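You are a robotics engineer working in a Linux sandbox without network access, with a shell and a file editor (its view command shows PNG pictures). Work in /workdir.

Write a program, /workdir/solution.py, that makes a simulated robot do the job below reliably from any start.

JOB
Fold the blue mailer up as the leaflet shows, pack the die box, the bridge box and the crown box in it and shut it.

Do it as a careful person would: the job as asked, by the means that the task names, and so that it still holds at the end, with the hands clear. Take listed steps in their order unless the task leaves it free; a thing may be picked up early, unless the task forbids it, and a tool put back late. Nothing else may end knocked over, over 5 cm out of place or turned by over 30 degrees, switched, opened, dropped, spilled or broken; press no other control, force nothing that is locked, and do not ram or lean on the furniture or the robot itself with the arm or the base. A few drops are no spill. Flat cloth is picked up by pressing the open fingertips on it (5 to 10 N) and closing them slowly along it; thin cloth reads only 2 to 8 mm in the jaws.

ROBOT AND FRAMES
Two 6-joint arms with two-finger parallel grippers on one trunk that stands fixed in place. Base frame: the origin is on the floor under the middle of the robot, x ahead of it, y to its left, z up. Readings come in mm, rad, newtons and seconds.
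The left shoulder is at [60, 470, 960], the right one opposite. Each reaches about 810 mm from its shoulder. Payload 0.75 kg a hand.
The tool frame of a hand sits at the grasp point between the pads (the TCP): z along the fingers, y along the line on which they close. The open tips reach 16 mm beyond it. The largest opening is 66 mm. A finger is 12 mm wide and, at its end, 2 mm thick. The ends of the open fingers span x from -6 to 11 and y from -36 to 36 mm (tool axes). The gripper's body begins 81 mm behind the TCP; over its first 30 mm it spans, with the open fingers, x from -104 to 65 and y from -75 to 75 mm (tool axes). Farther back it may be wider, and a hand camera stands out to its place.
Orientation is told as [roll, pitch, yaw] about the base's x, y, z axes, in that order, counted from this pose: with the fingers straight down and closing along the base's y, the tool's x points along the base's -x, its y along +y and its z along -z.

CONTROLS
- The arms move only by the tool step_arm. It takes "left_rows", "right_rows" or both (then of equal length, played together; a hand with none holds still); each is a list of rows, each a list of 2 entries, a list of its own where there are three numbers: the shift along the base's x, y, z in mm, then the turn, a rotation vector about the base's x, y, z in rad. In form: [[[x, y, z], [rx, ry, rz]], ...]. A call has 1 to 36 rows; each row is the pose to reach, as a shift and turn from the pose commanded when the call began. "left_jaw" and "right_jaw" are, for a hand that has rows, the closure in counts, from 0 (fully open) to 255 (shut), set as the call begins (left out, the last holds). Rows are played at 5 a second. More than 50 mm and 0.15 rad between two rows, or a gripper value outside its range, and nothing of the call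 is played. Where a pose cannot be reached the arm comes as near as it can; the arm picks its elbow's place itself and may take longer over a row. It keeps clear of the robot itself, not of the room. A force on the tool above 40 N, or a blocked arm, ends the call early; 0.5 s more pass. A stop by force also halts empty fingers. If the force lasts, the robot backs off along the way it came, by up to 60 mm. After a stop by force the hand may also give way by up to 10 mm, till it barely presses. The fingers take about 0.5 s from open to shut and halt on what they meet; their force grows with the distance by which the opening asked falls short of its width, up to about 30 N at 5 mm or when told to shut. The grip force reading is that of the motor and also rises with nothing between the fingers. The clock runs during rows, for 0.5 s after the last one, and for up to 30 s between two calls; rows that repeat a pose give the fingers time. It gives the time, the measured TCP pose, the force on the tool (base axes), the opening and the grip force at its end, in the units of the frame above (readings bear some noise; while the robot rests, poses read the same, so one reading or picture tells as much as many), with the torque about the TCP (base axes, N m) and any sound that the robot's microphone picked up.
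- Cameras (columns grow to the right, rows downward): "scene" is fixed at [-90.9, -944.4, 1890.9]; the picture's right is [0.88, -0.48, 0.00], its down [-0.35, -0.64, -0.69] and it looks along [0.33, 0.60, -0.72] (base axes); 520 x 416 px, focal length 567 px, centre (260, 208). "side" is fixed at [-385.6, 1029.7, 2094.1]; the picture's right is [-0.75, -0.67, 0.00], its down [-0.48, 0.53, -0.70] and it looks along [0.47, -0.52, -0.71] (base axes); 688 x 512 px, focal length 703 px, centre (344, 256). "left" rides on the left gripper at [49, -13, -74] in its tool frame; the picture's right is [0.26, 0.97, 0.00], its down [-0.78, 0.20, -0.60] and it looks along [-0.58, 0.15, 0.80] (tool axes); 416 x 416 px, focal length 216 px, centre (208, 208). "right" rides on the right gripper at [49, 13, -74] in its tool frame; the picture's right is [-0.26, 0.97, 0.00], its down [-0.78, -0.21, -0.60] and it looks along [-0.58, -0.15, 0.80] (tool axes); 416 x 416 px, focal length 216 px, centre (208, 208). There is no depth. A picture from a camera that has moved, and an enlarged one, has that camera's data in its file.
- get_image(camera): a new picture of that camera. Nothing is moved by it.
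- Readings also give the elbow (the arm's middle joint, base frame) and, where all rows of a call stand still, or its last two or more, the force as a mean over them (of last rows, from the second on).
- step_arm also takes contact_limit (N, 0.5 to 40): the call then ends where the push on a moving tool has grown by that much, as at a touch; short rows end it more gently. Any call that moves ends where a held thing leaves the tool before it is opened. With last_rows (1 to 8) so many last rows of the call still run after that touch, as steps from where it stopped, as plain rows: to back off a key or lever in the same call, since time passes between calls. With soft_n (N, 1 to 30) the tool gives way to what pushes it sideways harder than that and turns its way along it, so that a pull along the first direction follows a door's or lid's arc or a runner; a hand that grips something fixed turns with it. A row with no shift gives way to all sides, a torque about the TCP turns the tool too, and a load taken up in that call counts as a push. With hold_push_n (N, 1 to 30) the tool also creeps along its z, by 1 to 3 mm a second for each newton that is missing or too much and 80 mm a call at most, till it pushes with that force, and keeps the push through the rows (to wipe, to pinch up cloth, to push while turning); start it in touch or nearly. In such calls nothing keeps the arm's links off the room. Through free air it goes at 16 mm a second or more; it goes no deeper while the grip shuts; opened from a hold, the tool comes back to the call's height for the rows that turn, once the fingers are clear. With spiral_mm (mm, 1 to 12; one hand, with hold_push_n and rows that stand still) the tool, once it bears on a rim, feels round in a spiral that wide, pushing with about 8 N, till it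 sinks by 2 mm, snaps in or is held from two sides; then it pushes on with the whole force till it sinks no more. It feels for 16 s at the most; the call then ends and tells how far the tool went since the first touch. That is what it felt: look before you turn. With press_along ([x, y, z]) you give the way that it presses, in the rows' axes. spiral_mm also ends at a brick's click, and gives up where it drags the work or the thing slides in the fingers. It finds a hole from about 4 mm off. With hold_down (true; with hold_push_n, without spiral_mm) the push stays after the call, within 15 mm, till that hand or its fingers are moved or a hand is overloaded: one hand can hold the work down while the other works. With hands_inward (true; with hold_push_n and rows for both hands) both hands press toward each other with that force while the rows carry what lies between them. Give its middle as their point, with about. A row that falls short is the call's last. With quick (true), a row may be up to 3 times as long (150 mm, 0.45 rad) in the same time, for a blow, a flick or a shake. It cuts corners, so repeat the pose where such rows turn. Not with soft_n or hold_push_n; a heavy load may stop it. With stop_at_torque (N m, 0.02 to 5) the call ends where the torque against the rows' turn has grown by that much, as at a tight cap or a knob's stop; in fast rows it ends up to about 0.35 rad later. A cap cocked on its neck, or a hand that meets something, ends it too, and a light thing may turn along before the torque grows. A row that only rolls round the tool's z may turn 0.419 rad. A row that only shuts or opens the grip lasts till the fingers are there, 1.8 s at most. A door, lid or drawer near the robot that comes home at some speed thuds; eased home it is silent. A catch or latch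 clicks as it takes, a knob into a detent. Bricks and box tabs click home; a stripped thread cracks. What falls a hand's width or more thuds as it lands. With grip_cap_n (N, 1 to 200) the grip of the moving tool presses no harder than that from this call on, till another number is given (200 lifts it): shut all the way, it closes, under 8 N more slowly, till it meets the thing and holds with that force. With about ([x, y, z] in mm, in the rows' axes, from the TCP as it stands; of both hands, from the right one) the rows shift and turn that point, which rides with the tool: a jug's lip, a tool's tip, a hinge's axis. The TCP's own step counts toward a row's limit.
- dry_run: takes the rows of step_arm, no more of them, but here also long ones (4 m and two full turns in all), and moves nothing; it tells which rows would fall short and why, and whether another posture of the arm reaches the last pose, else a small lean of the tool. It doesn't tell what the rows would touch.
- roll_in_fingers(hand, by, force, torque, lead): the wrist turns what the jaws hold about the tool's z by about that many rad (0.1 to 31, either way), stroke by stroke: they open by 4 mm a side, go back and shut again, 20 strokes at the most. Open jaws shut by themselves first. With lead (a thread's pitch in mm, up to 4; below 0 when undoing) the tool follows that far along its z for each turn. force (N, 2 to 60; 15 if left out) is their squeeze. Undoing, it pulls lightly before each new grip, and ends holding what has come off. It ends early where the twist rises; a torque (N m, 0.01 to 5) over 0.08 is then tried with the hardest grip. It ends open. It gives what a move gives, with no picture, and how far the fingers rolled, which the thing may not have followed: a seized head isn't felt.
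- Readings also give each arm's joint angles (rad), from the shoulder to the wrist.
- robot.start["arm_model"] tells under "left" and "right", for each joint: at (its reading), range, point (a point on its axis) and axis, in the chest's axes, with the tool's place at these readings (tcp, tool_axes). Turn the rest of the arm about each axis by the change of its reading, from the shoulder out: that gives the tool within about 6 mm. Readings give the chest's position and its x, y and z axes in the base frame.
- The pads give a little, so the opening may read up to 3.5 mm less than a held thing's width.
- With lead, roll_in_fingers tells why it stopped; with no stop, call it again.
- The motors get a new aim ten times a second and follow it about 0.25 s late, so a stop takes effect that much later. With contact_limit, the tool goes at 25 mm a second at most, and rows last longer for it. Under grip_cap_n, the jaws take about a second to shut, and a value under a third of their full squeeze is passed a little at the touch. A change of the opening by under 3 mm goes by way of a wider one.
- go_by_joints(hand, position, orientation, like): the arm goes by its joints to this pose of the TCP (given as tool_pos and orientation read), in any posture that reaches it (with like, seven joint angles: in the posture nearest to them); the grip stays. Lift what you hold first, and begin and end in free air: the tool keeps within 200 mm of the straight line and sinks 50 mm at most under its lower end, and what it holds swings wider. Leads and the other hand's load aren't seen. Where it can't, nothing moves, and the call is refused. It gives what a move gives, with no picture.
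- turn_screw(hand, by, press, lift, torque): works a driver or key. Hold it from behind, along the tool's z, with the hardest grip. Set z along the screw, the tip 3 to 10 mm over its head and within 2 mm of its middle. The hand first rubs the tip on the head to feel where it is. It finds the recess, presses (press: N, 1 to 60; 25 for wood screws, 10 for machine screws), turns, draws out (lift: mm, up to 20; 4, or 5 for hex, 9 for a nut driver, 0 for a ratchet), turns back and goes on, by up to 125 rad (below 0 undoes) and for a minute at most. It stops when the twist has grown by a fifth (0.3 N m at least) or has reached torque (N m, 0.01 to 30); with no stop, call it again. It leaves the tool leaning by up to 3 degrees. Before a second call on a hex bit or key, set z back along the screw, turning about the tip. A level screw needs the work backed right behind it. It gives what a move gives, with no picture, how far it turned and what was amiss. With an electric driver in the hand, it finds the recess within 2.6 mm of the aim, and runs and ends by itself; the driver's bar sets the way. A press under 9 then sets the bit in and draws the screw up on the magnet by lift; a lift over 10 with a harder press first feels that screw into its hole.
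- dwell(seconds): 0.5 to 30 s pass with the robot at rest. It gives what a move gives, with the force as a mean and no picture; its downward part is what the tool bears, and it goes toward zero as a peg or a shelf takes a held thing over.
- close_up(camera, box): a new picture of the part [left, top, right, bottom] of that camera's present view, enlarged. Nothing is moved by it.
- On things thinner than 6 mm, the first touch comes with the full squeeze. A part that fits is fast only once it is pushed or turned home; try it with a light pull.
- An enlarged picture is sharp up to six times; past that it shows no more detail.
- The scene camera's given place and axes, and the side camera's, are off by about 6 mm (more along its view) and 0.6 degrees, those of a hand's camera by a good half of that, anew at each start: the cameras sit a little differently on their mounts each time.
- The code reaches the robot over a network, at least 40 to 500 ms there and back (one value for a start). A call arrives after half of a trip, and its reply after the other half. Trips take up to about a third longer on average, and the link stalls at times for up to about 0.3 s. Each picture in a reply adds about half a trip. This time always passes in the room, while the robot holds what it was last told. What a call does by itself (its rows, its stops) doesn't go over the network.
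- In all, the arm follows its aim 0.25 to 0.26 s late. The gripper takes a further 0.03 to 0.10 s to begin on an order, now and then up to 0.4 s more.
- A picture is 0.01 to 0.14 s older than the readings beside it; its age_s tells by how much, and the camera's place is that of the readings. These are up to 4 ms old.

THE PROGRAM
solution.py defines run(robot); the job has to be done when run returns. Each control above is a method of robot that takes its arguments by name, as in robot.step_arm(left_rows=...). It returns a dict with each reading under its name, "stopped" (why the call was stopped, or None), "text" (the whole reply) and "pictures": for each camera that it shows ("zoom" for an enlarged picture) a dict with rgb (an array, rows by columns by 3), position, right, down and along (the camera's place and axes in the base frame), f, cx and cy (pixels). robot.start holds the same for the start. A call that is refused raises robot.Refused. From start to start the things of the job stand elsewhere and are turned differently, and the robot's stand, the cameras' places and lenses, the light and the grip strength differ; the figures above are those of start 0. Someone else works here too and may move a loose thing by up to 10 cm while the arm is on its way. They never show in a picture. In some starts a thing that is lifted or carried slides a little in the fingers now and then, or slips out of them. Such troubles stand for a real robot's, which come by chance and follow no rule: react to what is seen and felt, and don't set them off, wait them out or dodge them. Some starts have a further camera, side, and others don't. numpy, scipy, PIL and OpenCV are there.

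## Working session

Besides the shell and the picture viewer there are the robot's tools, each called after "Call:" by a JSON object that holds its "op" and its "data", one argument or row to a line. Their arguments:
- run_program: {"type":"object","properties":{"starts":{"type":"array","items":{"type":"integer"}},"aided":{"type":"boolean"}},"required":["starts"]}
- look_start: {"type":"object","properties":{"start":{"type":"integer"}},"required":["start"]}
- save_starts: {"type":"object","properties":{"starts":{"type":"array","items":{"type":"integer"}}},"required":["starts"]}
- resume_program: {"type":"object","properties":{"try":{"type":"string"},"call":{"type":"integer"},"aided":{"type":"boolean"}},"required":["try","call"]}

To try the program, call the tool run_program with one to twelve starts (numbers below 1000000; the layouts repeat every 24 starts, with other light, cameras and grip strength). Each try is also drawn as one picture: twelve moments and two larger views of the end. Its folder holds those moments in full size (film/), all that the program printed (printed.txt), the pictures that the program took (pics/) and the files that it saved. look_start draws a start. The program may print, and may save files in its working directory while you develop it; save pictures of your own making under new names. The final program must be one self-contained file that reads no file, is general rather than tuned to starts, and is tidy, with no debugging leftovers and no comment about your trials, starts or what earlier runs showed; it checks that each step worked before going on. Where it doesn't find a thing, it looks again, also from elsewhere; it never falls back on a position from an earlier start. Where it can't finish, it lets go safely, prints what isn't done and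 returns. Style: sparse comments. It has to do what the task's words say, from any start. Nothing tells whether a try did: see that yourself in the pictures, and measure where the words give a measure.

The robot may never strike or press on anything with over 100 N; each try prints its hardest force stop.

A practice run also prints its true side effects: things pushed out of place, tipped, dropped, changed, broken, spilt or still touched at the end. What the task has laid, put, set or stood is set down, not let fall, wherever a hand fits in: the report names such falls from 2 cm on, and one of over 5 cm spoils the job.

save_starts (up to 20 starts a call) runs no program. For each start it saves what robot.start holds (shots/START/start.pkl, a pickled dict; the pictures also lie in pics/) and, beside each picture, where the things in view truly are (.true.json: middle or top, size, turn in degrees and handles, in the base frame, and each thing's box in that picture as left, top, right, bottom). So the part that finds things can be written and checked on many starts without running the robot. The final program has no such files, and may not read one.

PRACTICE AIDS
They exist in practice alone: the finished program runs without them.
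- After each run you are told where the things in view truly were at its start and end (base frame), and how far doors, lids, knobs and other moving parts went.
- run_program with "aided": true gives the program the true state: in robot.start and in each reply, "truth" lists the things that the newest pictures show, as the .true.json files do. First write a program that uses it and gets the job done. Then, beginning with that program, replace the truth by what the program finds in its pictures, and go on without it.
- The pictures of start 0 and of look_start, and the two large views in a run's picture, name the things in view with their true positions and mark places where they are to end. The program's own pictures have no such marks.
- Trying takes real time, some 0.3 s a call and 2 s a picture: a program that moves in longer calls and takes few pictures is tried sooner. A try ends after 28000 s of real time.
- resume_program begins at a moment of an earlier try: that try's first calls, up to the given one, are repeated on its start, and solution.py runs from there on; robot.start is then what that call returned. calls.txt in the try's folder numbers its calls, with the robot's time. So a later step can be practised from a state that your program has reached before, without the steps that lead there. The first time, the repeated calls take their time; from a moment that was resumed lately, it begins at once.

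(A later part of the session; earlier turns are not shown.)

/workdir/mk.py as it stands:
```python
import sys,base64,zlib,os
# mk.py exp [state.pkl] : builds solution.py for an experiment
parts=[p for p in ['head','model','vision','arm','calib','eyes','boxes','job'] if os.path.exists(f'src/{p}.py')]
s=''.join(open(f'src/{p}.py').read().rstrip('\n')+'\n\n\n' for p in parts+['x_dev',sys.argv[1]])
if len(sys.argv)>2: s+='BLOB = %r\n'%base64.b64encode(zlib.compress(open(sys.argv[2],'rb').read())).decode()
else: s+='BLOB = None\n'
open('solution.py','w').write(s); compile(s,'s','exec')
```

```bash
cd /workdir; cat src/job.py
```

```text
# ---------------------------------------------------------------- reaching
def behind(p, R, push, width):
    """The hand's pose that puts the end of the rear finger, as seen along push, at p."""
    return p + R[:, 1] * np.sign(R[:, 1] @ push) * width / 2, R


def sole(R):
    """How far a fingertip's lowest corner lies under its middle."""
    return (5 * abs(R[2, 0]) + 2.2 * abs(R[2, 1])) * UP


def leaning(arm, push, back=(0,), aside=(0,)):
    """Tool axes that close along push, with their rank: leaning back and to the left by these angles, best first."""
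    level = np.cross(UP, push)
    axes = [(abs(a - back[0]) + 0.3 * abs(b - aside[0]), turn(-np.radians(a) * level) @ turn(-np.radians(b) * push)
             @ pointing(bearing(push), 90, roll)) for a in back for b in aside for roll in (90, -90)]
    return [(rank + arm.swing(R), R) for rank, R in axes]


def on_platform(p, R):
    points = hand_points(p, R, OPEN)
    return ((points[:, 0] < 205) & (points[:, 2] < 848)).any()


def flatwise(heading, roll):
    """Tool axes, in a flat panel's axes, with the fingers on both its faces."""
    return pointing(heading, 0, 90 + roll)


HOLDING = 14
ANY_SIDE = (0, 10, -10, 20, -20, 30, -30, 38, -38)


class Reacher(Watcher):
    things = np.zeros((0, 3))

    def other(self, arm):
        return self.right if arm is self.left else self.left

    def hindrance(self, arm, poses, width, touch=(), alone=False, margin=4, mailer=None):
        """What is in the way of these poses, if anything. The fingers may touch the panels named."""
        if arm.room(poses) < 0:
            return 'the joints'
        other = self.other(arm)
        others = hand_points(*other.aim, other.width)
        mailer = mailer or self.mailer
        card, raised = mailer.cloud(), mailer.cloud(touch)
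        raised = raised[raised[:, 2] > TABLE + 5]
        for p, R, *_ in poses:
            body = p + BODY @ R.T
            if body[:, 2].min() < TABLE + 8:
                return 'the table'
            if on_platform(p, R):
                return 'the platform'
            if not alone and min(body_gap(others, p, R), finger_gap(others, p, R, width)) < 22:
                return 'the other hand'
            if body_gap(card, p, R) < margin + 2 or finger_gap(raised, p, R, width) < margin:
                return 'the card'
            if min(body_gap(self.things, p, R), finger_gap(self.things, p, R, width)) < margin:
                return 'another thing'

    def over(self, arm, p, R, height):
        p = np.r_[p[:2], max(p[2], TABLE + height)]
        while arm.joints(p, R)[2] < arm.LOW[2] + 0.05:
            p = p + 5 * unit((arm.shoulder - p) * [1, 1, 0])
        for _ in range(8):
            R = arm.pose(np.clip(arm.joints(p, R), arm.LOW + 0.03, arm.HIGH - 0.03))[1]
        return p, R

    def travel(self, arm, p, R, width):
        """Up, across by the lowest clear way, and down to the pose."""
        self.let_go(arm, 0)
        shares = np.linspace(0, 1, 14)
        for margin, height, straight in itertools.product((10, 2), (25, 50, 90, 130, 180, 250), (True, False)):
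            a, b = (arm.joints(*self.over(arm, *end, height)) for end in (arm.aim, (p, R)))
            way = [arm.between(a, b, t) if straight else arm.pose(a + t * (b - a)) for t in shares]
            if not self.hindrance(arm, way, max(width, arm.width), margin=margin):
                break
        else:
            raise NoWay(f'the {arm.name} hand has no clear way')
        start, *way = way[::13] if straight else way
        if abs(width - arm.width) < 3:
            return self.move({arm: [start, *way, (p, R)]})
        self.move({arm: [start]})
        self.move({arm: [*way, (p, R)]}, jaws={arm: width})

    def let_go(self, arm, rise=30):
        p, R = arm.aim
        if arm.force.any() or rise:
            self.move({arm: [(p, R), (p + rise * unit(0.2 * UP - R[:, 2]), R)]})

    def stand_back(self, arm):
        R = pointing(-60 * arm.side, 75)
        self.travel(arm, np.r_[360, self.mailer.p[1] + 270 * arm.side, TABLE + 150], R, arm.width)

    def overlook(self, arm, turned=0):
        """Takes the open hand to where its camera has the whole mailer before it."""
        for distance, dip, heading in itertools.product((220, 270, 330), (85, 70), (75, 95, 55)):
            pose = self.viewpoint(arm, pointing(-(heading + turned) * arm.side, dip), self.mailer.at(0, 10 * arm.side, 30), distance)
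            if not self.hindrance(arm, [pose], OPEN, margin=25):
                return self.travel(arm, *pose, OPEN)

    def get_clear(self):
        """After a mishap: the hands let go and draw back the way their fingers point."""
        for arm in self.arms:
            if arm.force.any() or finger_gap(self.mailer.cloud(), arm.p, arm.R, arm.width) < 25:
                p, R = arm.p, arm.R
                self.move({arm: [(p + 2 * UP, R)]}, jaws={arm: min(OPEN, arm.width + 18)}, rest=2, grip_cap_n=200)
                self.move({arm: [self.over(arm, p - 55 * R[:, 2], R, p[2] - TABLE + 30)]}, speed=70)

    def look(self, arm, moved=None, shift=6, spread=0.22):
        """Finds anew how the mailer lies; moved: the angles that some creases are now thought to have."""
        self.mailer = self.mailer.folded(moved or {})
        sigma = unsure(shift, shift / 2, creases=2)
        sigma[[5 + INDEX[name] for name in moved or ()]] = spread
        for turned in (0, 30, -30):
            if arm:
                self.overlook(arm, turned)
            views = [self.fixed_view(name, self.mailer.at(40, 0, 50), 260) for name in self.trusted]
            views += [self.hand_view(hand) for hand in self.arms if hand is arm or not arm]
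            for lost in (False, True):
                m, seen = self.mailer.copy(), [copy.copy(view) for view in views]
                if lost:
                    m = locate(m, seen, m.yaw + np.radians(np.arange(-60, 61, 5)))[0]
                estimate(m, seen, sigma)
                self.saw(m, seen)
                if share_found(seen) > 0.4:
                    self.mailer = m
                    return m
        raise Trouble('the mailer was lost from sight')

    def press(self, arm, p, R, force=21):
        self.travel(arm, p + 8 * UP, R, HOLDING)
        self.move({arm: [(p, R), (p, R, -force * UP)]}, speed=40)

    def stances(self, arm, spots):
        """Poses, best first, in which both fingertips press on one of these spots of the flat card."""
        options = []
        for k, spot in enumerate(spots):
            p = self.mailer.at(*spot, CARD / 2)
            if arm.force.any() and np.linalg.norm(p - arm.p) < 15:
                options.append((-9, arm.aim))
            for aside, dip, roll in itertools.product((-40, -20, 0, 20, 40), range(35, 91, 5), (0, -70, 70)):
                R = pointing(bearing(p - arm.shoulder) + aside, dip, roll)
                if arm.room([(p, R)]) > 0 and not on_platform(p - 30 * UP, R):
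                    rank = 6 * k + abs(aside) / 5 + abs(dip - 65) / 3 + abs(roll) / 7
                    options.append((rank, (p + sole(R) + abs(R[2, 1]) * HOLDING / 2 * UP, R)))
        return [pose for _, pose in sorted(options, key=lambda option: option[0])
                if not self.hindrance(arm, [pose], HOLDING, alone=True)]

    def hold(self, arm, spots):
        for stance in self.stances(arm, spots):
            if not self.hindrance(arm, [stance], HOLDING, margin=8):
                return self.press(arm, *stance, force=10)
        raise NoWay('there is no place to hold the mailer down')

    def arrange(self, arm, options, plan, width, moved, spots):
        """Takes the best option whose plan (hand poses, the mailer's states) is clear and leaves the other hand room.

        That hand is put to press on one of the spots, or stands back if there are none; with None it stays."""
        other, clear, self.touched = self.other(arm), {}, moved
        stances = functools.cache(lambda: self.stances(other, spots) if spots else [other.aim if spots is None else None])
        options = [option for _, option in sorted(options, key=lambda option: option[0])]

        def work(option):
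            poses, states = plan(option)
            why = arm.room(poses) < 0 and 'the joints'
            for pose, m in zip(poses, states):
                why = why or self.hindrance(arm, [pose], width, moved, alone=True, mailer=m)
            self.why(why, poses)
            card = np.vstack([m.cloud() for m in states])[::2]
            return not why and (card[card[:, 2] > TABLE + 6], np.vstack([hand_points(*pose[:2], width) for pose in poses]))

        def gap(pose, card, hand):
            return min(min(body_gap(points, *pose), finger_gap(points, *pose, HOLDING)) + bonus
                       for points, bonus in ((card, 99 if spots is None else 18), (hand, 0)))

        for need in (35, 22):
            for k, option in enumerate(options):
                if k not in clear:
                    clear[k] = work(option)
                for stance in stances() if clear[k] else ():
                    if stance is None:
                        if gap(other.aim, *clear[k]) < 60:
                            self.stand_back(other)
                        self.let_go(other, 30 * other.force.any())
                        return option
                    if gap(stance, *clear[k]) > need:
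                        self.chosen(arm, plan(option)[0], stance, gap(stance, *clear[k]))
                        if spots and not (other.force.any() and np.allclose(stance[0], other.aim[0])):
                            if body_gap(hand_points(*arm.aim, arm.width), stance[0] + 40 * UP, stance[1]) < 70:
                                self.stand_back(arm)
                            self.press(other, *stance)
                        return option
        raise NoWay(f'the hands cannot get at the {moved[0]}')


# ---------------------------------------------------------------- folding
HANDLE = 'back_ear', 1
BASE = [(-10, -45), (15, -45), (25, -60), (25, -75), (20, -105), (0, -135), (0, -195)]


class Folder(Reacher):
    def unpinch(self, arm, width=30, away=30):
        self.grip(arm, width)
        p, R = arm.aim
        self.move({arm: [self.over(arm, p - away * R[:, 2], R, p[2] - TABLE + 0.8 * away)]}, speed=100)

    def take(self, arm, name, spots, headings, states, holds=(), touch=(), width=36):
        """Pinches a panel at one of these spots; gives the poses that carry it through these states of the mailer.

        headings: ways that the fingers may point in the flat panel, best first."""
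        def plan(option):
            spot, grasp = option
            poses = [(m.on(name, *spot), m.frames()[0][INDEX[name]] @ grasp) for m in states]
            line = spot - np.arange(80)[:, None] * grasp[:2, 2]
            depth = np.any([_inside(INDEX[n], line, 0.1) for n in (name, *touch)], 0).sum()
            edge, R = self.mailer.on(name, *line[depth - 1]), poses[0][1]
            return [(edge + k * R[:, 2], R) for k in (-9, 0.6 * depth)] + poses, [self.mailer] * 2 + states

        options = [(10 * i + 4 * k + arm.swing(plan((spot, grasp))[0][0][1]), (spot, grasp))
                   for i, spot in enumerate(spots) for k, heading in enumerate(headings)
                   for grasp in (flatwise(heading, 0), flatwise(heading, 180))]
        before, first, *poses = plan(self.arrange(arm, options, plan, 6, [name, *touch], holds))[0]
        self.travel(arm, *before, width)
        self.move({arm: [first, poses[0]]}, speed=70)
        self.settle(arm, within=2)
        self.grip(arm, 0)
        if arm.width < 0.7:
            raise Trouble(f'the pinch missed the {name}')
        return [(*pose, m) for pose, m in zip(poses, states)]

    def carry(self, arm, steps, speed=80):
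        self.move({arm: [(p, R) for p, R, _ in steps]}, speed=speed)
        self.mailer = steps[-1][2].copy()
        self.probe_all(arm, self.mailer)

    def between(self, start, end, steps):
        """States of the mailer on the way from some crease angles to others."""
        return [self.mailer.folded({name: start.get(name, self.mailer[name]) * (1 - t) + end[name] * t for name in end})
                for t in np.linspace(0, 1, steps + 1)]

    def slide(self, m, x, y, yaw):
        """States of the mailer on the way to another place."""
        states, spin = [], (yaw - m.yaw + np.pi) % (2 * np.pi) - np.pi
        for t, up in ((0, 0), (0.05, 2), (0.5, 2), (1, 2), (1, 0)):
            states.append(m.copy())
            states[-1].p, states[-1].R = m.p + np.r_[t * ([x, y] - m.p[:2]), up], turn(t * spin * UP) @ m.R
        return states

    def shift(self, arm, *place):
        """Slides the mailer to this place by its front wall or, while that is down, by its ear."""
        m = self.mailer
        if m['front'] > 50:
            states = self.slide(m.folded({'front': max(80, m['front'])}), *place)
            steps = self.take(arm, 'front', [(-101, v) for v in (25, -25, 45)], (0, -15, 15, -30, 30), states, (), width=30)
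        else:
            steps = self.take(arm, HANDLE, [(95, 115)], (-90, -75, -105, -60, -120), self.slide(m, *place))
        self.carry(arm, steps)
        self.unpinch(arm)
        return {'front': m['front']}

    def twist_ear(self, arm, s, most, holds):
        """Pinches a front ear from above and turns it this far; it springs back about half of the way."""
        ear, leaned, rest = ('front_ear', s), self.mailer['front'], 0.565 * (most - 14 * np.sign(most))
        states = self.between({'front': 88}, {'front': 88, ear: most}, 8)
        steps = self.take(arm, ear, [(-100, 123 * s)], (0, -15 * s, 15 * s), states, holds, ['front'], width=26)
        self.carry(arm, steps)
        self.carry(arm, [step for step in steps[::-1] if abs(step[2][ear] - most) < abs(rest - most) + 8])
        self.unpinch(arm, 16, 35)
        return {ear: rest, 'front': max(leaned, 80 * (most < 0))}

    def hook(self, arm, s, holds):
        """Pinches a side by its inner wall and lifts the outer wall with it."""
        inner, top, outer = ('inner', s), ('top', s), ('outer', s)
        self.mailer[inner] = min(self.mailer[inner] + 20, max(self.mailer[inner], 55))
        for bent in (50, 38, 26):
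            states = self.between({}, {outer: 4, inner: 80}, 2) + self.between({outer: 4, inner: 80}, {outer: 92, inner: bent}, 5)[1:]
            states.append(self.mailer.folded({outer: 47, inner: 42}))
            try:
                steps = self.take(arm, inner, [(0, 205 * s)], [-90 * s + k for k in ANY_SIDE], states, holds,
                                  [top, ('front_ear', s), ('back_ear', s)], 58)
            except NoWay:
                continue
            print('hook', bent)
            self.carry(arm, steps, 60)
            self.unpinch(arm)
            return {outer: 45, inner: 40}
        raise NoWay('the side wall is out of reach')

    def push_ear(self, arm, ear):
        """Pushes a standing back ear round against its wall with the shut fingers."""
< truncated lines 294-308 >
...ptions = [(abs(k - 65) + abs(dip - 33) + abs(roll) / 20, pointing(np.degrees(m.yaw) - s * k, dip, roll))
                   for k in (35, 45, 55, 65, 75) for dip in (16, 22, 28, 35, 45) for roll in (0, 45, -45, 90, -90, 135, -135)]
        poses = plan(self.arrange(arm, options, plan, 0, [ear, 'back'], None))[0]
        p, R = poses[0]
        self.travel(arm, p - 35 * R[:, 2], R, 0)
        for part in (poses[:5], poses[5:] + poses[-1:]):
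            self.move({arm: part}, speed=60)
            self.probe_all(arm, m)
        self.move({arm: poses[:5:-1] + [(poses[6][0] - 70 * R[:, 2], R)]}, speed=80)

    def raise_back(self, arm):
        """One hand raises the back wall by its ear; the other takes it over, stands it up and keeps it so."""
        other = self.other(arm)
        for most, ear in itertools.product((84, 78, 72, 66), (80, 72)):
            try:
                self.carry(arm, self.take(arm, HANDLE, [(99, 116)], (-105, -115, -125, -135, -145),
                                          self.between({HANDLE: ear}, {'back': most, HANDLE: ear}, 6)))
                break
            except NoWay:
                continue
        else:
            raise NoWay('the back ear is out of reach')
        print('break', most, ear)
        self.glimpse('raised', arm, 'back', 'front', HANDLE)
        p, R, m = self.take(other, 'back', [(u, -74) for u in (92, 98, 104)], (112, 118, 124, 106),
                            [self.mailer.folded({'back': a}) for a in (most, 68, 87)], None, [('back_ear', -1), ('wing', -1)])[0]
        axes, origin = (part[INDEX['back']] for part in m.frames())
        self.grasp = (p - origin) @ axes, axes.T @ R
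        self.glimpse('taken', other, 'back', 'front', HANDLE)
        self.unpinch(arm)
        return {**self.lean_back(other, 68), HANDLE: 84}

    def lean_back(self, arm, degrees):
        """Sets the angle of the pinched back wall, and presses the mailer down by it."""
        poses = []
        for m in self.between({}, {'back': degrees}, 2)[1:]:
            axes, origin = (part[INDEX['back']] for part in m.frames())
            poses.append((origin + axes @ self.grasp[0] - UP, axes @ self.grasp[1], -6 * axes[:, 0]))
        self.move({arm: poses}, speed=50)
        return {'back': degrees}

    def shove(self, arm, s, holds, way, reach, width, ending):
        """Plans to push a side inward with the leading fingertip, this far from the inner wall's crease.

        way: angles of the side's three creases; ending: further places of that fingertip, from the wall's foot,
        each with the hand's lean and opening."""
        m, inward = self.mailer, -s * self.mailer.R[:, 1]
        inner, top, outer = ('inner', s), ('top', s), ('outer', s)
        states = [m.folded({outer: a, top: b, inner: c}) for a, b, c in way[:1] + way]

        def lead(p, R, width=width):
            return behind(p + sole(R), R, -inward, width) if width else (p + sole(R) - 5 * inward, R)

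        def tilted(R, degrees):
            return turn(np.radians(degrees) * np.cross(inward, UP)) @ R

        def plan(R):
            poses = []
            for k, state in enumerate(states):
                lean = tilted(R, np.interp(k, (2, 5), (10, 0)))
                tip, edge = (state.on(inner, -6, v * s, -CARD / 2) for v in (160.25 + reach, 223))
                face = lean[:, 2] - 0.43 * inward
                if edge[2] > tip[2]:
                    tip = min(tip, edge + (tip[2] - edge[2]) / face[2] * face, key=lambda p: p @ inward)
                poses.append(lead(tip - (1 + 12 * (k == 0)) * inward, lean))
            poses += [lead(m.at(-6, s * (HALF_V - v), w), tilted(R, lean), opening) for v, w, lean, opening in ending]
            return poses, states + [m.folded({outer: 88, top: 45, inner: 55})] * len(ending)

        if width:
            options = leaning(arm, inward, (2, 5, 8), [s * -k for k in (12, 18, 6, 25, 0, 32)])
        else:
            options = leaning(arm, m.R[:, 0], (10, 16, 4, 22, 28), [s * k for k in (3, 8, -2)])
        poses = plan(self.arrange(arm, options, plan, width, [inner, top, outer, ('front_ear', s), ('back_ear', s)], holds))[0]
        self.travel(arm, *poses[0], width)
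        return poses[1:]

    def crimp(self, arm, s, holds):
        """Folds the narrow top of a side, by pressing beside its ridge while the outer wall stands at its stop."""
        m, inward = self.mailer, -s * self.mailer.R[:, 1]
        inner, top, outer = ('inner', s), ('top', s), ('outer', s)
        way = [(m[outer] + t * (90 - m[outer]), m[top], m[inner] + 2 * t) for t in (0, 0.25, 0.5, 0.75, 1)]
        way += [(90, max(6, m[top]), 64), (90, max(10, m[top]), 76)]
        poses = self.shove(arm, s, holds, way, 8, 0, [(v, w, 0, 0) for v, w in ((10, 72.5), (12, 71), (13.5, 68.5), (14, 66), (14, 65))])
        self.move({arm: poses[:5]}, speed=60)
        self.glimpse('up', arm, outer, top, inner)
        for pose, (push, press) in zip(poses[5:], ((1, 5), (3, 11), (6, 16), (6, 19), (3, 20), (1, 20), (0, 24))):
            self.move({arm: [(*pose, push * inward - press * UP)]}, speed=25)
            self.glimpse('crimp', arm, outer, top, inner)
        p, R = poses[-1]
        self.move({arm: [(p + 4 * UP, R), (p + 15 * UP - 15 * inward, R), (p + 30 * UP - 70 * inward, R)]}, speed=60)
        return {outer: 47, top: 48, inner: 36}

    def roll(self, arm, s, holds):
        """Pushes a side over the ears, till the hand straddles the wall."""
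        m = self.mailer
        inner, top, outer = ('inner', s), ('top', s), ('outer', s)
        way = [(m[outer] + t * (82 - m[outer]), m[top] + 6 * t, m[inner] + 6 * t) for t in (0, 0.33, 0.66, 1)]
        ending = [(35, 75, 18, OPEN), (45, 71, 18, 50), (48, 52, 9, 50), (48, 34, 0, 50), (27, 24, 0, 30), (18.5, 24, 0, 30)]
        poses = self.shove(arm, s, holds, way, 36, OPEN, ending)
        for part, width in ((poses[:5], OPEN), (poses[5:6], 50), (poses[6:8], 50), (poses[8:], 30)):
            self.move({arm: part}, speed=50, jaws={arm: width})
            self.glimpse('roll', arm, outer, top, inner)
        self.settle(arm)
        self.grip(arm, 17)

    def lock(self, arm, s):
        """Squeezes the straddled wall shut and slides down it, which draws the tabs into their slots."""
        names = [(k, s) for k in ('outer', 'top', 'inner')] + ['front', 'back']
        p, R = arm.aim
        self.grip(arm, 0, grip_cap_n=200)
        self.glimpse('full', arm, *names)
        self.grip(arm, 0, grip_cap_n=5)
        self.move({arm: [(p - 2 * UP, R, -13 * UP), (p - 14 * UP, R, -13 * UP)]}, speed=20, rest=1)
        self.glimpse('slid', arm, *names)
        self.move({arm: [(arm.p, R)]})
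        self.grip(arm, 36, grip_cap_n=200)
        self.move({arm: [(p, R), (p - 70 * R[:, 2], R)]}, speed=80)
        self.glimpse('left', arm, *names)
        return {('outer', s): 90, ('top', s): 79, ('inner', s): 101}

    def seat(self, arm, s, holds):
        """Presses on a side's ridge till its tabs click."""
        m = self.mailer

        def plan(R):
            p = m.at(-6, 85 * s, WALL + 3) + sole(R)
            return [(p + 10 * UP, R), (p - 2 * UP, R)], [m, m]

        options = leaning(arm, m.R[:, 0], (10, 16, 4, 22, 28), [s * k for k in (0, 8, -8, 16, -16)])
        above, on = plan(self.arrange(arm, options, plan, 0, [(k, s) for k in ('outer', 'top', 'inner', 'front_ear', 'back_ear')], holds))[0]
        self.travel(arm, *above, 0)
        self.settle(arm)
        self.move({arm: [(*on, -4 * UP), (*on, -22 * UP)]}, speed=20, rest=1)
        self.glimpse('seat', arm, ('top', s), 'front', 'back')
        self.let_go(arm)
        return {('top', s): 86, ('inner', s): 94}

    def arc(self, name, u, v, degrees, w=0.0):
        """Where a point of the flat blank would be with that panel's crease at this angle."""
        return self.mailer.folded({name: degrees}).on(name, u, v, w)

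    def outward(self, name):
        return self.mailer.R @ np.cross(UP, AXIS[INDEX[name]])

    def family(self, name):
        return [n for n, moves in zip(NAMES, MOVES[:, INDEX[name]]) if moves]

    def flip(self, arm, name, spots, most=54, press=23):
        """Raises a panel: one fingertip presses behind its crease, the other closes on its edge, and the hand rocks over."""
        out, start = self.outward(name), self.mailer[name]

        def at(option, angle, away=0.0, width=OPEN):
            R = turn(np.radians(angle) * np.cross(out, UP)) @ option[0]
            pivot = self.mailer.at(*option[1], CARD / 2) + (away - OPEN) * out + max(0, -OPEN * sin(angle)) * UP
            return behind(pivot + sole(R), R, out, width)

        def plan(option):
            return ([at(option, -5, 7), at(option, most / 2), at(option, most)],
                    [self.mailer.folded({name: start + a}) for a in (0, most / 2, most)])

        options = [(rank + 2 * k, (R, spot)) for rank, R in leaning(arm, -out, (2.4,), ANY_SIDE) for k, spot in enumerate(spots)]
        option = self.arrange(arm, options, plan, OPEN, self.family(name), ())
        p, R = at(option, -5, 7) if start < 11 else at(option, 0, max(0, 7 - start / 4))
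        self.travel(arm, p + 4 * UP, R, OPEN)
        self.settle(arm)
        if start < 11:
            self.move({arm: [(p - UP, R, -2 * UP), (p - UP - 12 * out, R, -1.5 * UP - out)]}, speed=30)
            self.mailer.p += min(0, (arm.p - p) @ out + 7) * out
        self.move({arm: [(*at(option, 0), -3 * UP), (*at(option, 0), -press * UP)]}, speed=30)
        tilt = 0
        for _ in range(4):
            # The inner fingertip has to bear the load, with the outer one just touching the table.
            excess = -OPEN * arm.R[2, 1] * np.sign(arm.R[:, 1] @ out) - 2.5
            if excess < 0.3 and (excess > -0.3 or start >= 11):
                break
            tilt += 1.2 * np.degrees(excess / OPEN)
            self.move({arm: [(*at(option, tilt), -press * UP)]})
        self.grip(arm, 0, grip_cap_n=14)
        self.glimpse('shut', arm, name)
        least = 50 * cos(start)
        if arm.width > least:
            self.move({arm: [(*at(option, a, 0, arm.width), -force * UP) for a, force in ((4, 19), (14, 15), (most, 10))]}, speed=45)
        self.glimpse('flip', arm, name)
        held = arm.width > least
        if not held:
            self.move({arm: [(arm.p + 5 * UP, arm.R)]}, speed=50)
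        self.grip(arm, OPEN, grip_cap_n=200)
        p, R = arm.aim
        self.move({arm: [(p, R), (p + 12 * out + 8 * UP, R), (p + 20 * out + 55 * UP, R)]}, speed=80)
        return {name: start + held * (21 - start / 4)}

    def sweep(self, arm, name, u, v, spots, most, width=30):
        """Pushes a raised panel over by its edge with one finger behind it, and lets it come back."""
        out = self.outward(name)
        hinge = self.mailer.on(name, *np.where(AXIS[INDEX[name]][:2], (u, v), PIVOT[INDEX[name]][:2]))
        start = np.clip(22, self.mailer[name] - 10, self.mailer[name])
        gap = self.arc(name, u, v, start)[2] - TABLE - 3

        def at(R, angle, away=0.0, up=0.0):
            along = unit(R[:, 2] - np.cross(UP, out) * (R[:, 2] @ np.cross(UP, out)))
            inward = unit(hinge - self.arc(name, u, v, angle))
            depth = min(22, gap / abs(along[2]) + max(0, angle - 45) / 2)
            p = self.arc(name, u, v, angle, -CARD / 2) + depth * (along if along @ out > inward @ out else inward)
            return behind(p + sole(R) + away * out + up * UP, R, -out, width)

        def plan(R):
            angles = np.linspace(start, most, 5)
            return [at(R, a, 9 * (a == start)) for a in angles], [self.mailer.folded({name: a}) for a in angles]

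        leans = (25, 30, 20, 15, 10) if start < 22 else (15, 20, 10, 25, 5)
        R = self.arrange(arm, leaning(arm, -out, leans, ANY_SIDE), plan, width, self.family(name), spots)
        self.travel(arm, *at(R, start, 9), width)
        way = [at(R, start, 2)] + [at(R, a) for a in np.r_[np.arange(start + 8, most, 12), most, most]]
        way += [at(R, a) for a in np.linspace(most, 0.45 * most, 6)] + [at(R, 0.42 * most, 5, 35)]
        self.move({arm: way}, speed=70)
        return {name: 0.53 * most - 8}


# ---------------------------------------------------------------- the job
LEFT_INNER, LEFT_OUTER, RIGHT_EAR = ('inner', 1), ('outer', 1), ('back_ear', -1)


class Job(Folder):
    def astray(self, shift, twist):
        x, y, yaw = self.station
        return np.linalg.norm(self.mailer.p[:2] - [x, y]) > shift or abs(self.mailer.yaw - yaw) > np.radians(twist)

    def next_fold(self):
        """The step that the mailer needs next, as a name, an action and its arguments."""
        m, arm = self.mailer, self.left
        if m['back'] < 15:
            if m[HANDLE] < 11:
                return 'raise the left back ear', self.flip, arm, HANDLE, [(84, 137.3)]
            if m[HANDLE] < 79:
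                return 'fold the left back ear', self.sweep, arm, HANDLE, 84, 137.3, [(0, -20), (0, -60), (0, -110), (0, -195)], 176
            if self.astray(22, 7):
                return 'bring the blank into place', self.shift, arm, *self.station
            if m[LEFT_INNER] < 29 and m['front'] < 11:
                return 'raise the left inner wall', self.flip, arm, LEFT_INNER, [(0, 223.2)]
            if m['front'] < 11:
                return 'raise the front wall', self.flip, arm, 'front', [(-121.5, v) for v in (25, -25, -50)]
            if m['front'] < 61 and max(m['front_ear', s] for s in (1, -1)) < 20:
                return 'fold the front wall', self.sweep, arm, 'front', -121.5, 30, [(45, -60), (40, -75), (30, -110), (20, -135)], 149
            if m['front_ear', 1] < 66:
                return 'fold the left front ear', self.twist_ear, arm, 1, 160, [(10, -195)]
            if m['front_ear', -1] > -45:
                return 'prop the front wall on its right ear', self.twist_ear, arm, -1, -135, [(40, -200)]
            self.station = self.stations[1]
            if self.astray(12, 5):
                return 'bring the blank into place', self.shift, arm, *self.station
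            return 'fold the back wall', self.raise_back, arm
        if m[LEFT_OUTER] < 33:
            return 'fold the left outer wall', self.hook, arm, 1, None
        if m['back'] < 80:
            return 'stand the back wall up', self.lean_back, self.right, 87
        if m['top', 1] < 30:
            return 'fold the left wall top', self.crimp, arm, 1, None

    def advance(self, step):
        name, action, *arguments = step
        print(name)
        try:
            moved = action(*arguments)
        except NoWay:
            if not self.astray(6, 3):
                raise
            moved = self.shift(self.left, *self.station)
        except Trouble as trouble:
            print(f'could not {name}: {trouble}')
            self.get_clear()
            return self.look(self.left, {crease: self.mailer[crease] for crease in self.touched}, 12, 0.45)
        self.look(self.left, moved)
```

```bash
cd /workdir; grep -n "offsets" src/vision.py; cat src/e42.py; wc -l src/*.py | tail -60 | grep -v " src/e[0-9]"
```

```text
135:        rows, offsets, weights, scales, owners = [], [], [], [], []
151:            offsets.append(offset * mm)
157:        J, offset, weight, scale = map(np.concatenate, (rows, offsets, weights, scales))
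207:        offsets = np.arange(-3 * sigma[5 + i], 3 * sigma[5 + i], 0.05)
208:        offsets = offsets[expected[i] + offsets > -0.15]
210:        for offset in offsets:
213:        mailer.angle[i] = expected[i] + offsets[np.argmax(scores)]
class X(Dev, Job): pass
def run(robot):
    b = X.__new__(X).restore(robot, BLOB); L, R = b.arms; o, t, i = [(k, 1) for k in ('outer', 'top', 'inner')]
    b.T = {}; b.dev_things(); b.probing = 1; b.station = 408, 150, .14; b.stations = [b.station, eval(__import__('os').environ.get('ST', '368,120,.1'))]
    for k in range(7):
        step = b.next_fold()
        if not step: break
        b.advance(step)
        if b.real and b.mailer['front_ear', -1] > -45: return
    if b.next_fold(): return
    b.roll(L, 1, None); b.store('rolled')
    b.look(L, b.lock(L, 1))
    if b.mailer[t] + b.mailer[i] > 165: b.look(L, b.seat(L, 1, None))
   251 src/arm.py
    79 src/calib.py
   119 src/eyes.py
    42 src/head.py
   578 src/job.py
   161 src/model.py
   267 src/vision.py
   134 src/x_dev.py
    75 src/x_lib.py
  2561 total
```

```bash
cd /workdir; sed -n 195,225p src/vision.py; sed -n 292,310p src/job.py
```

```text
                cv2.fillPoly(shape, [np.round(4 * corners - 4).astype(np.int32)], 1, shift=3)
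        total += (view.votes * shape).sum() * (2 * mm) ** 2 / 80
    return total


def estimate(mailer, views, sigma):
    """Like fit, but creases that are very unsure are first tried over their whole range."""
    loose = np.r_[False, sigma[6:] > 0.07]
    fit(mailer, [copy.copy(view) for view in views], np.where(np.r_[[False] * 5, loose], 0, sigma),
        trust=1.0 - MOVES[:, loose].any(1))
    expected = mailer.angle.copy()
    for i in np.tile(np.flatnonzero(loose), 1 + (loose.sum() > 1)):
        offsets = np.arange(-3 * sigma[5 + i], 3 * sigma[5 + i], 0.05)
        offsets = offsets[expected[i] + offsets > -0.15]
        scores = []
        for offset in offsets:
            mailer.angle[i] = expected[i] + offset
            scores.append(agreement(mailer, views) - 1.5 * (offset / sigma[5 + i]) ** 2)
        mailer.angle[i] = expected[i] + offsets[np.argmax(scores)]
    fit(mailer, views, np.minimum(sigma, np.r_[3, 3, 3, np.full(len(NAMES) + 2, 0.04)]), reaches=(4, 3, 2, 1.5))
    # Pictures tell angles only to some degrees, so small departures from what was expected count for little.
    change = mailer.angle - expected
    mailer.angle = expected + change * np.clip(np.abs(change) / 0.2, 0.2, 1)


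def unsure(shift=0.0, yaw=0.0, lift=0.0, tilt=0.0, creases=0.0, **named):
    """The sigma for fit, from mm and degrees."""
    sigma = np.r_[shift, shift, lift, np.radians([tilt, tilt, yaw]), np.full(len(NAMES) - 1, np.radians(creases))]
    for i, name in enumerate(NAMES):
        kind = name if isinstance(name, str) else name[0]
        if kind in named:
        """Pushes a standing back ear round against its wall with the shut fingers."""
        m, s = self.mailer, ear[1]
        angles = np.r_[m[ear] - 16, np.linspace(m[ear], 178, 8)]
        rim = EDGES[EDGES[:, 0] == INDEX[ear], 1:3]

        def plan(R):
            poses = []
            for angle in angles:
                axes, origin = (part[INDEX[ear]] for part in m.folded({ear: angle}).frames())
                p = origin + axes @ [97, 122 * s, -CARD / 2 - 3]
                while finger_gap(origin + rim @ axes[:, :2].T, p, R, 0) < 1.5:
                    p = p - axes[:, 2]
                poses.append((p, R))
            return poses, [m.folded({ear: max(a, m[ear])}) for a in angles]

        options = [(abs(k - 65) + abs(dip - 33) + abs(roll) / 20, pointing(np.degrees(m.yaw) - s * k, dip, roll))
                   for k in (35, 45, 55, 65, 75) for dip in (16, 22, 28, 35, 45) for roll in (0, 45, -45, 90, -90, 135, -135)]
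        poses = plan(self.arrange(arm, options, plan, 0, [ear, 'back'], None))[0]
        p, R = poses[0]
```

```bash
cd /workdir; sed -i 's/offsets = offsets\[expected\[i\] + offsets > -0.15\]/offsets = offsets[(expected[i] + offsets > -0.15) | (expected[i] < -0.15)]/' src/vision.py; python mk.py e42 runs/073_start22/state_132.pkl; python mock.py 2>&1 | tail -20
```

```text
break 72 80
     right z[-0.15, 0.88, -0.45]>[-0.02, 0.88, -0.47] x[-0.3 -0.5 -0.8] other at[40.6 90.4 49.9] z[0.72, -0.16, -0.68] gap 104
   MOCK call 166 left platform [389. 212. 813.]
  look t 72
fold the left outer wall
     left z[0.0, -0.58, -0.81]>[0.0, -0.05, -1.0] x[-1. -0.  0.] other at[ 69.8 -74.   31.9] z[-0.18, 0.88, -0.44] gap 40
hook 50
  look t 95
stand the back wall up
  look t 99
fold the left wall top
     left z[0.17, -0.22, -0.96]>[0.17, -0.05, -0.98] x[ 0.   1.  -0.2] other at[ 58.4 -74.   34.5] z[-0.02, 0.88, -0.47] gap 106
  look t 121
     left z[0.21, -0.2, -0.96]>[0.21, -0.03, -0.98] x[1.  0.  0.2] other at[ 58.4 -74.   34.5] z[-0.02, 0.88, -0.47] gap 105
   MOCK call 202 left body near ('inner', 1)
   MOCK call 203 left body near ('inner', 1)
   MOCK call 204 left body near ('inner', 1)
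  look t 150
     left z[0.17, 0.0, -0.98]>[0.17, 0.0, -0.98] x[-0.  1.  0.] other at[ 58.4 -74.   34.5] z[-0.02, 0.88, -0.47] gap 106
  look t 162
```

Call:
{"op": "resume_program", "data": {
  "try": "098_start22",
  "call": 132,
  "aided": true
}}

```text
start 22: the program ran to its end; ended at 508 s after 129 calls; force stops 0; side effects: case mailer back is still touched; case mailer right back ear is still touched; picture: runs/099_start22/film.png
truly, at the start (base frame, mm): blue mailer middle [374.0, 163.0, 741.0], turned -80.0 degrees; die box middle [587.0, -188.0, 755.0], turned -87.0 degrees; blue mailer inside top [378.0, 164.0, 743.0], turned -80.0 degrees; bridge box middle [502.0, -183.0, 754.0], turned -94.0 degrees; crown box middle [422.0, -178.0, 754.0], turned -100.0 degrees; blue mailer front wall middle [286.0, 148.0, 741.0], turned to 0.0 degrees (shut 90.0, open 0.0); blue mailer right front ear middle [306.0, 40.0, 741.0], turned to -0.0 degrees (shut 90.0, open 0.0); blue mailer right outer wall middle [395.0, 44.0, 741.0], turned to -0.0 degrees (shut 90.0, open 0.0); blue mailer right wall top middle [401.0, 9.0, 741.0], turned to 0.0 degrees (shut 90.0, open 0.0); blue mailer back wall middle [461.0, 179.0, 741.0], turned to 0.0 degrees (shut 90.0, open 0.0); blue mailer left front ear middle [268.0, 256.0, 741.0], turned to -0.0 degrees (shut 90.0, open 0.0); blue mailer right back ear middle [479.0, 70.0, 741.0], turned to 0.0 degrees (shut 90.0, open 0.0); blue mailer left outer wall middle [353.0, 282.0, 741.0], turned to -0.0 degrees (shut 90.0, open 0.0); blue mailer right inner wall middle [407.0, -26.0, 741.0], turned to 0.0 degrees (shut 90.0, open 0.0); blue mailer left wall top middle [346.0, 318.0, 741.0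], turned to 0.0 degrees (shut 90.0, open 0.0); blue mailer left back ear middle [441.0, 287.0, 741.0], turned to 0.0 degrees (shut 90.0, open 0.0)
truly, at the end (base frame, mm): blue mailer middle [360.0, 122.0, 741.0], turned -82.0 degrees; die box middle [587.0, -188.0, 755.0], turned -87.0 degrees; blue mailer inside top [364.0, 123.0, 743.0], turned -82.0 degrees; bridge box middle [502.0, -183.0, 754.0], turned -94.0 degrees; crown box middle [422.0, -178.0, 754.0], turned -100.0 degrees; blue mailer right back ear middle [434.0, 22.0, 773.0], turned to -2.1 degrees (shut 90.0, open 0.0); blue mailer right lid wing middle [434.0, 31.0, 862.0], turned to 0.4 degrees (shut 90.0, open 0.0); blue mailer right outer wall middle [378.0, 3.0, 742.0], turned to 0.3 degrees (shut 90.0, open 0.0); blue mailer left wall top middle [348.0, 207.0, 807.0], turned to 84.7 degrees (shut 90.0, open 0.0); blue mailer back wall middle [417.0, 131.0, 774.0], turned to 89.0 degrees (shut 90.0, open 0.0); blue mailer left lid wing middle [404.0, 231.0, 862.0], turned to 0.5 degrees (shut 90.0, open 0.0); blue mailer right wall top middle [383.0, -33.0, 742.0], turned to 0.2 degrees (shut 90.0, open 0.0); blue mailer left front ear middle [313.0, 201.0, 775.0], turned to 89.5 degrees (shut 90.0, open 0.0); blue mailer left inner wall middle [348.0, 203.0, 775.0], turned to 94.7 degrees (shut 90.0, open 0.0); blue mailer left outer wall middle [347.0, 210.0, 774.0], turned to 89.6 degrees (shut 90.0, open 0.0); blue mailer lid middle [419.0, 131.0, 861.0], turned to -0.9 degrees (shut 90.0, open 0.0)
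truly, parts that move: blue mailer front wall turns from 90 (shut) to 0 (open) degrees: 0 at the start, 0 to 87.8 on the way, 83.5 at the end; blue mailer right front ear turns from 90 (shut) to 0 (open) degrees: -0 at the start, -135.5 to 4.1 on the way, -65.4 at the end; blue mailer right outer wall turns from 90 (shut) to 0 (open) degrees: -0 at the start, -1.7 to 0.7 on the way, 0.3 at the end; blue mailer right wall top turns from 90 (shut) to 0 (open) degrees: 0 at the start, -0.3 to 0.4 on the way, 0.2 at the end; blue mailer back wall turns from 90 (shut) to 0 (open) degrees: 0 at the start, 0 to 89 on the way, 89 at the end; blue mailer left front ear turns from 90 (shut) to 0 (open) degrees: -0 at the start, -0 to 91.7 on the way, 89.5 at the end; blue mailer right back ear turns from 90 (shut) to 0 (open) degrees: 0 at the start, -2.4 to 0.5 on the way, -2.1 at the end; blue mailer left outer wall turns from 90 (shut) to 0 (open) degrees: -0 at the start, -0 to 90.6 on the way, 89.6 at the end
all top
     left z[0.17, -0.22, -0.96]>[0.17, -0.05, -0.98] x[ 0.   1.  -0.2] other at[ 59.2 -73.   34.5] z[-0.01, 0.88, -0.47] gap 105
  up #204 at[-5.6 92.5 80.5] e[0.4 1.4 0.6] F[-4.  8.  2.] w0.0 [361.0, 122.0, 742.0] 85.1 2.4 42.0
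  crimp #206 at[-6.2 86.3 76.2] e[-0.2 -0.2 -0.5] F[-3.  8.  5.] w0.0 [361.0, 122.0, 741.0] 90.4 7.5 49.2
  crimp #208 at[-7.3 84.1 73.6] e[-1.3 -1.  -1. ] F[1. 9. 9.] w0.0 [361.0, 121.0, 741.0] 90.4 13.9 64.5
  crimp #210 at[-9.6 77.8 70.5] e[-3.6 -5.5 -2.7] F[ 0. 12. 11.] w0.0 [360.0, 120.0, 741.0] 90.6 51.3 45.5
  crimp #212 at[-9.9 75.9 68.7] e[-3.9 -5.4 -2.9] F[ 3.  8. 13.] w0.0 [360.0, 120.0, 741.0] 90.5 73.9 37.8
  crimp #214 at[-10.3  74.9  67.5] e[-4.3 -4.8 -1.7] F[ 0.  4. 16.] w0.0 [360.0, 120.0, 741.0] 90.5 83.5 37.8
  crimp #216 at[-10.8  74.9  66.8] e[-4.8 -4.3  0.2] F[-2.  5. 20.] w0.0 [360.0, 120.0, 741.0] 90.3 86.3 37.8
  crimp #218 at[-10.6  75.8  66.1] e[-4.6 -3.5  0.4] F[ 2. -2. 26.] w0.0 [360.0, 120.0, 741.0] 90.2 88.8 37.8
  saw z13 #224 t447 [360.  116.8] 9.2 e[-0.  -3.2 -0.5] -0.8 0.63 lo=50? lt=48? li=36 rfe=-67(-63)
     left z[0.21, -0.2, -0.96]>[0.21, -0.03, -0.98] x[1.  0.  0.2] other at[ 60.5 -71.   34.5] z[0.01, 0.88, -0.47] gap 103
  roll #227 at[-6.7 84.2 66.2] e[-0.7 -0.1  0.8] F[ 3. -7. -5.] w65.8 [360.0, 120.0, 742.0] 67.7 59.8 43.2
  roll #229 at[-5.3 68.5 64.4] e[0.7 1.8 0.3] F[-4.  9.  2.] w50.1 [360.0, 120.0, 742.0] 88.7 51.3 38.7
  roll #231 at[-5.2 65.2 35.5] e[ 0.8 -0.1  1.3] F[-3.  7.  3.] w50.1 [360.0, 120.0, 741.0] 88.8 75.5 53.6
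  roll #233 at[-6.3 81.2 26. ] e[-0.3 -3.5  1.5] F[ 3. -9. -5.] w28.2 [361.0, 119.0, 741.0] 88.8 86.7 73.3
== state rolled after call 237, t 471
  full #239 at[-3.5 86.7 25. ] e[2.5 1.9 0.4] F[-2.  2.  7.] w8.3 [361.0, 122.0, 741.0] 90.0 69.8 110.3 83.5 89.0
   !! None None ['heard: click, click']
  slid #242 at[-6.7 87.8  6.1] e[-0.7  3.1 -4.4] F[ 4. -5.  8.] w9.5 [361.0, 123.0, 741.0] 89.7 80.9 99.4 83.6 89.0
  left #246 at[-19.6  90.   92. ] e[ 1.   2.9 -1.1] F[ 1.  1. -5.] w36.3 [361.0, 123.0, 741.0] 89.6 80.6 98.7 None 89.0
  saw z14 #251 t489 [360. 121.] 8.1 e[-1.  -1.   0.5] 0.1 0.58 lfe=83(90) lo=90 lt=79 li=101(99) rbe=2(-2)
     left z[0.17, 0.0, -0.98]>[0.17, 0.0, -0.98] x[-0.  1.  0.] other at[ 61.3 -74.   34.5] z[-0.01, 0.88, -0.47] gap 102
  seat #255 at[-7.4 86.3 65.9] e[-1.4  1.3 -0.5] F[ 2.  0. 25.] w0.1 [360.0, 122.0, 741.0] 84.5 None 89.0
  saw z15 #261 t506 [359.9 120.8] 8.2 e[-0.1 -1.2  0.5] 0.2 0.57 lfe=83(90) lt=86 li=94 rbe=2(-2)
```

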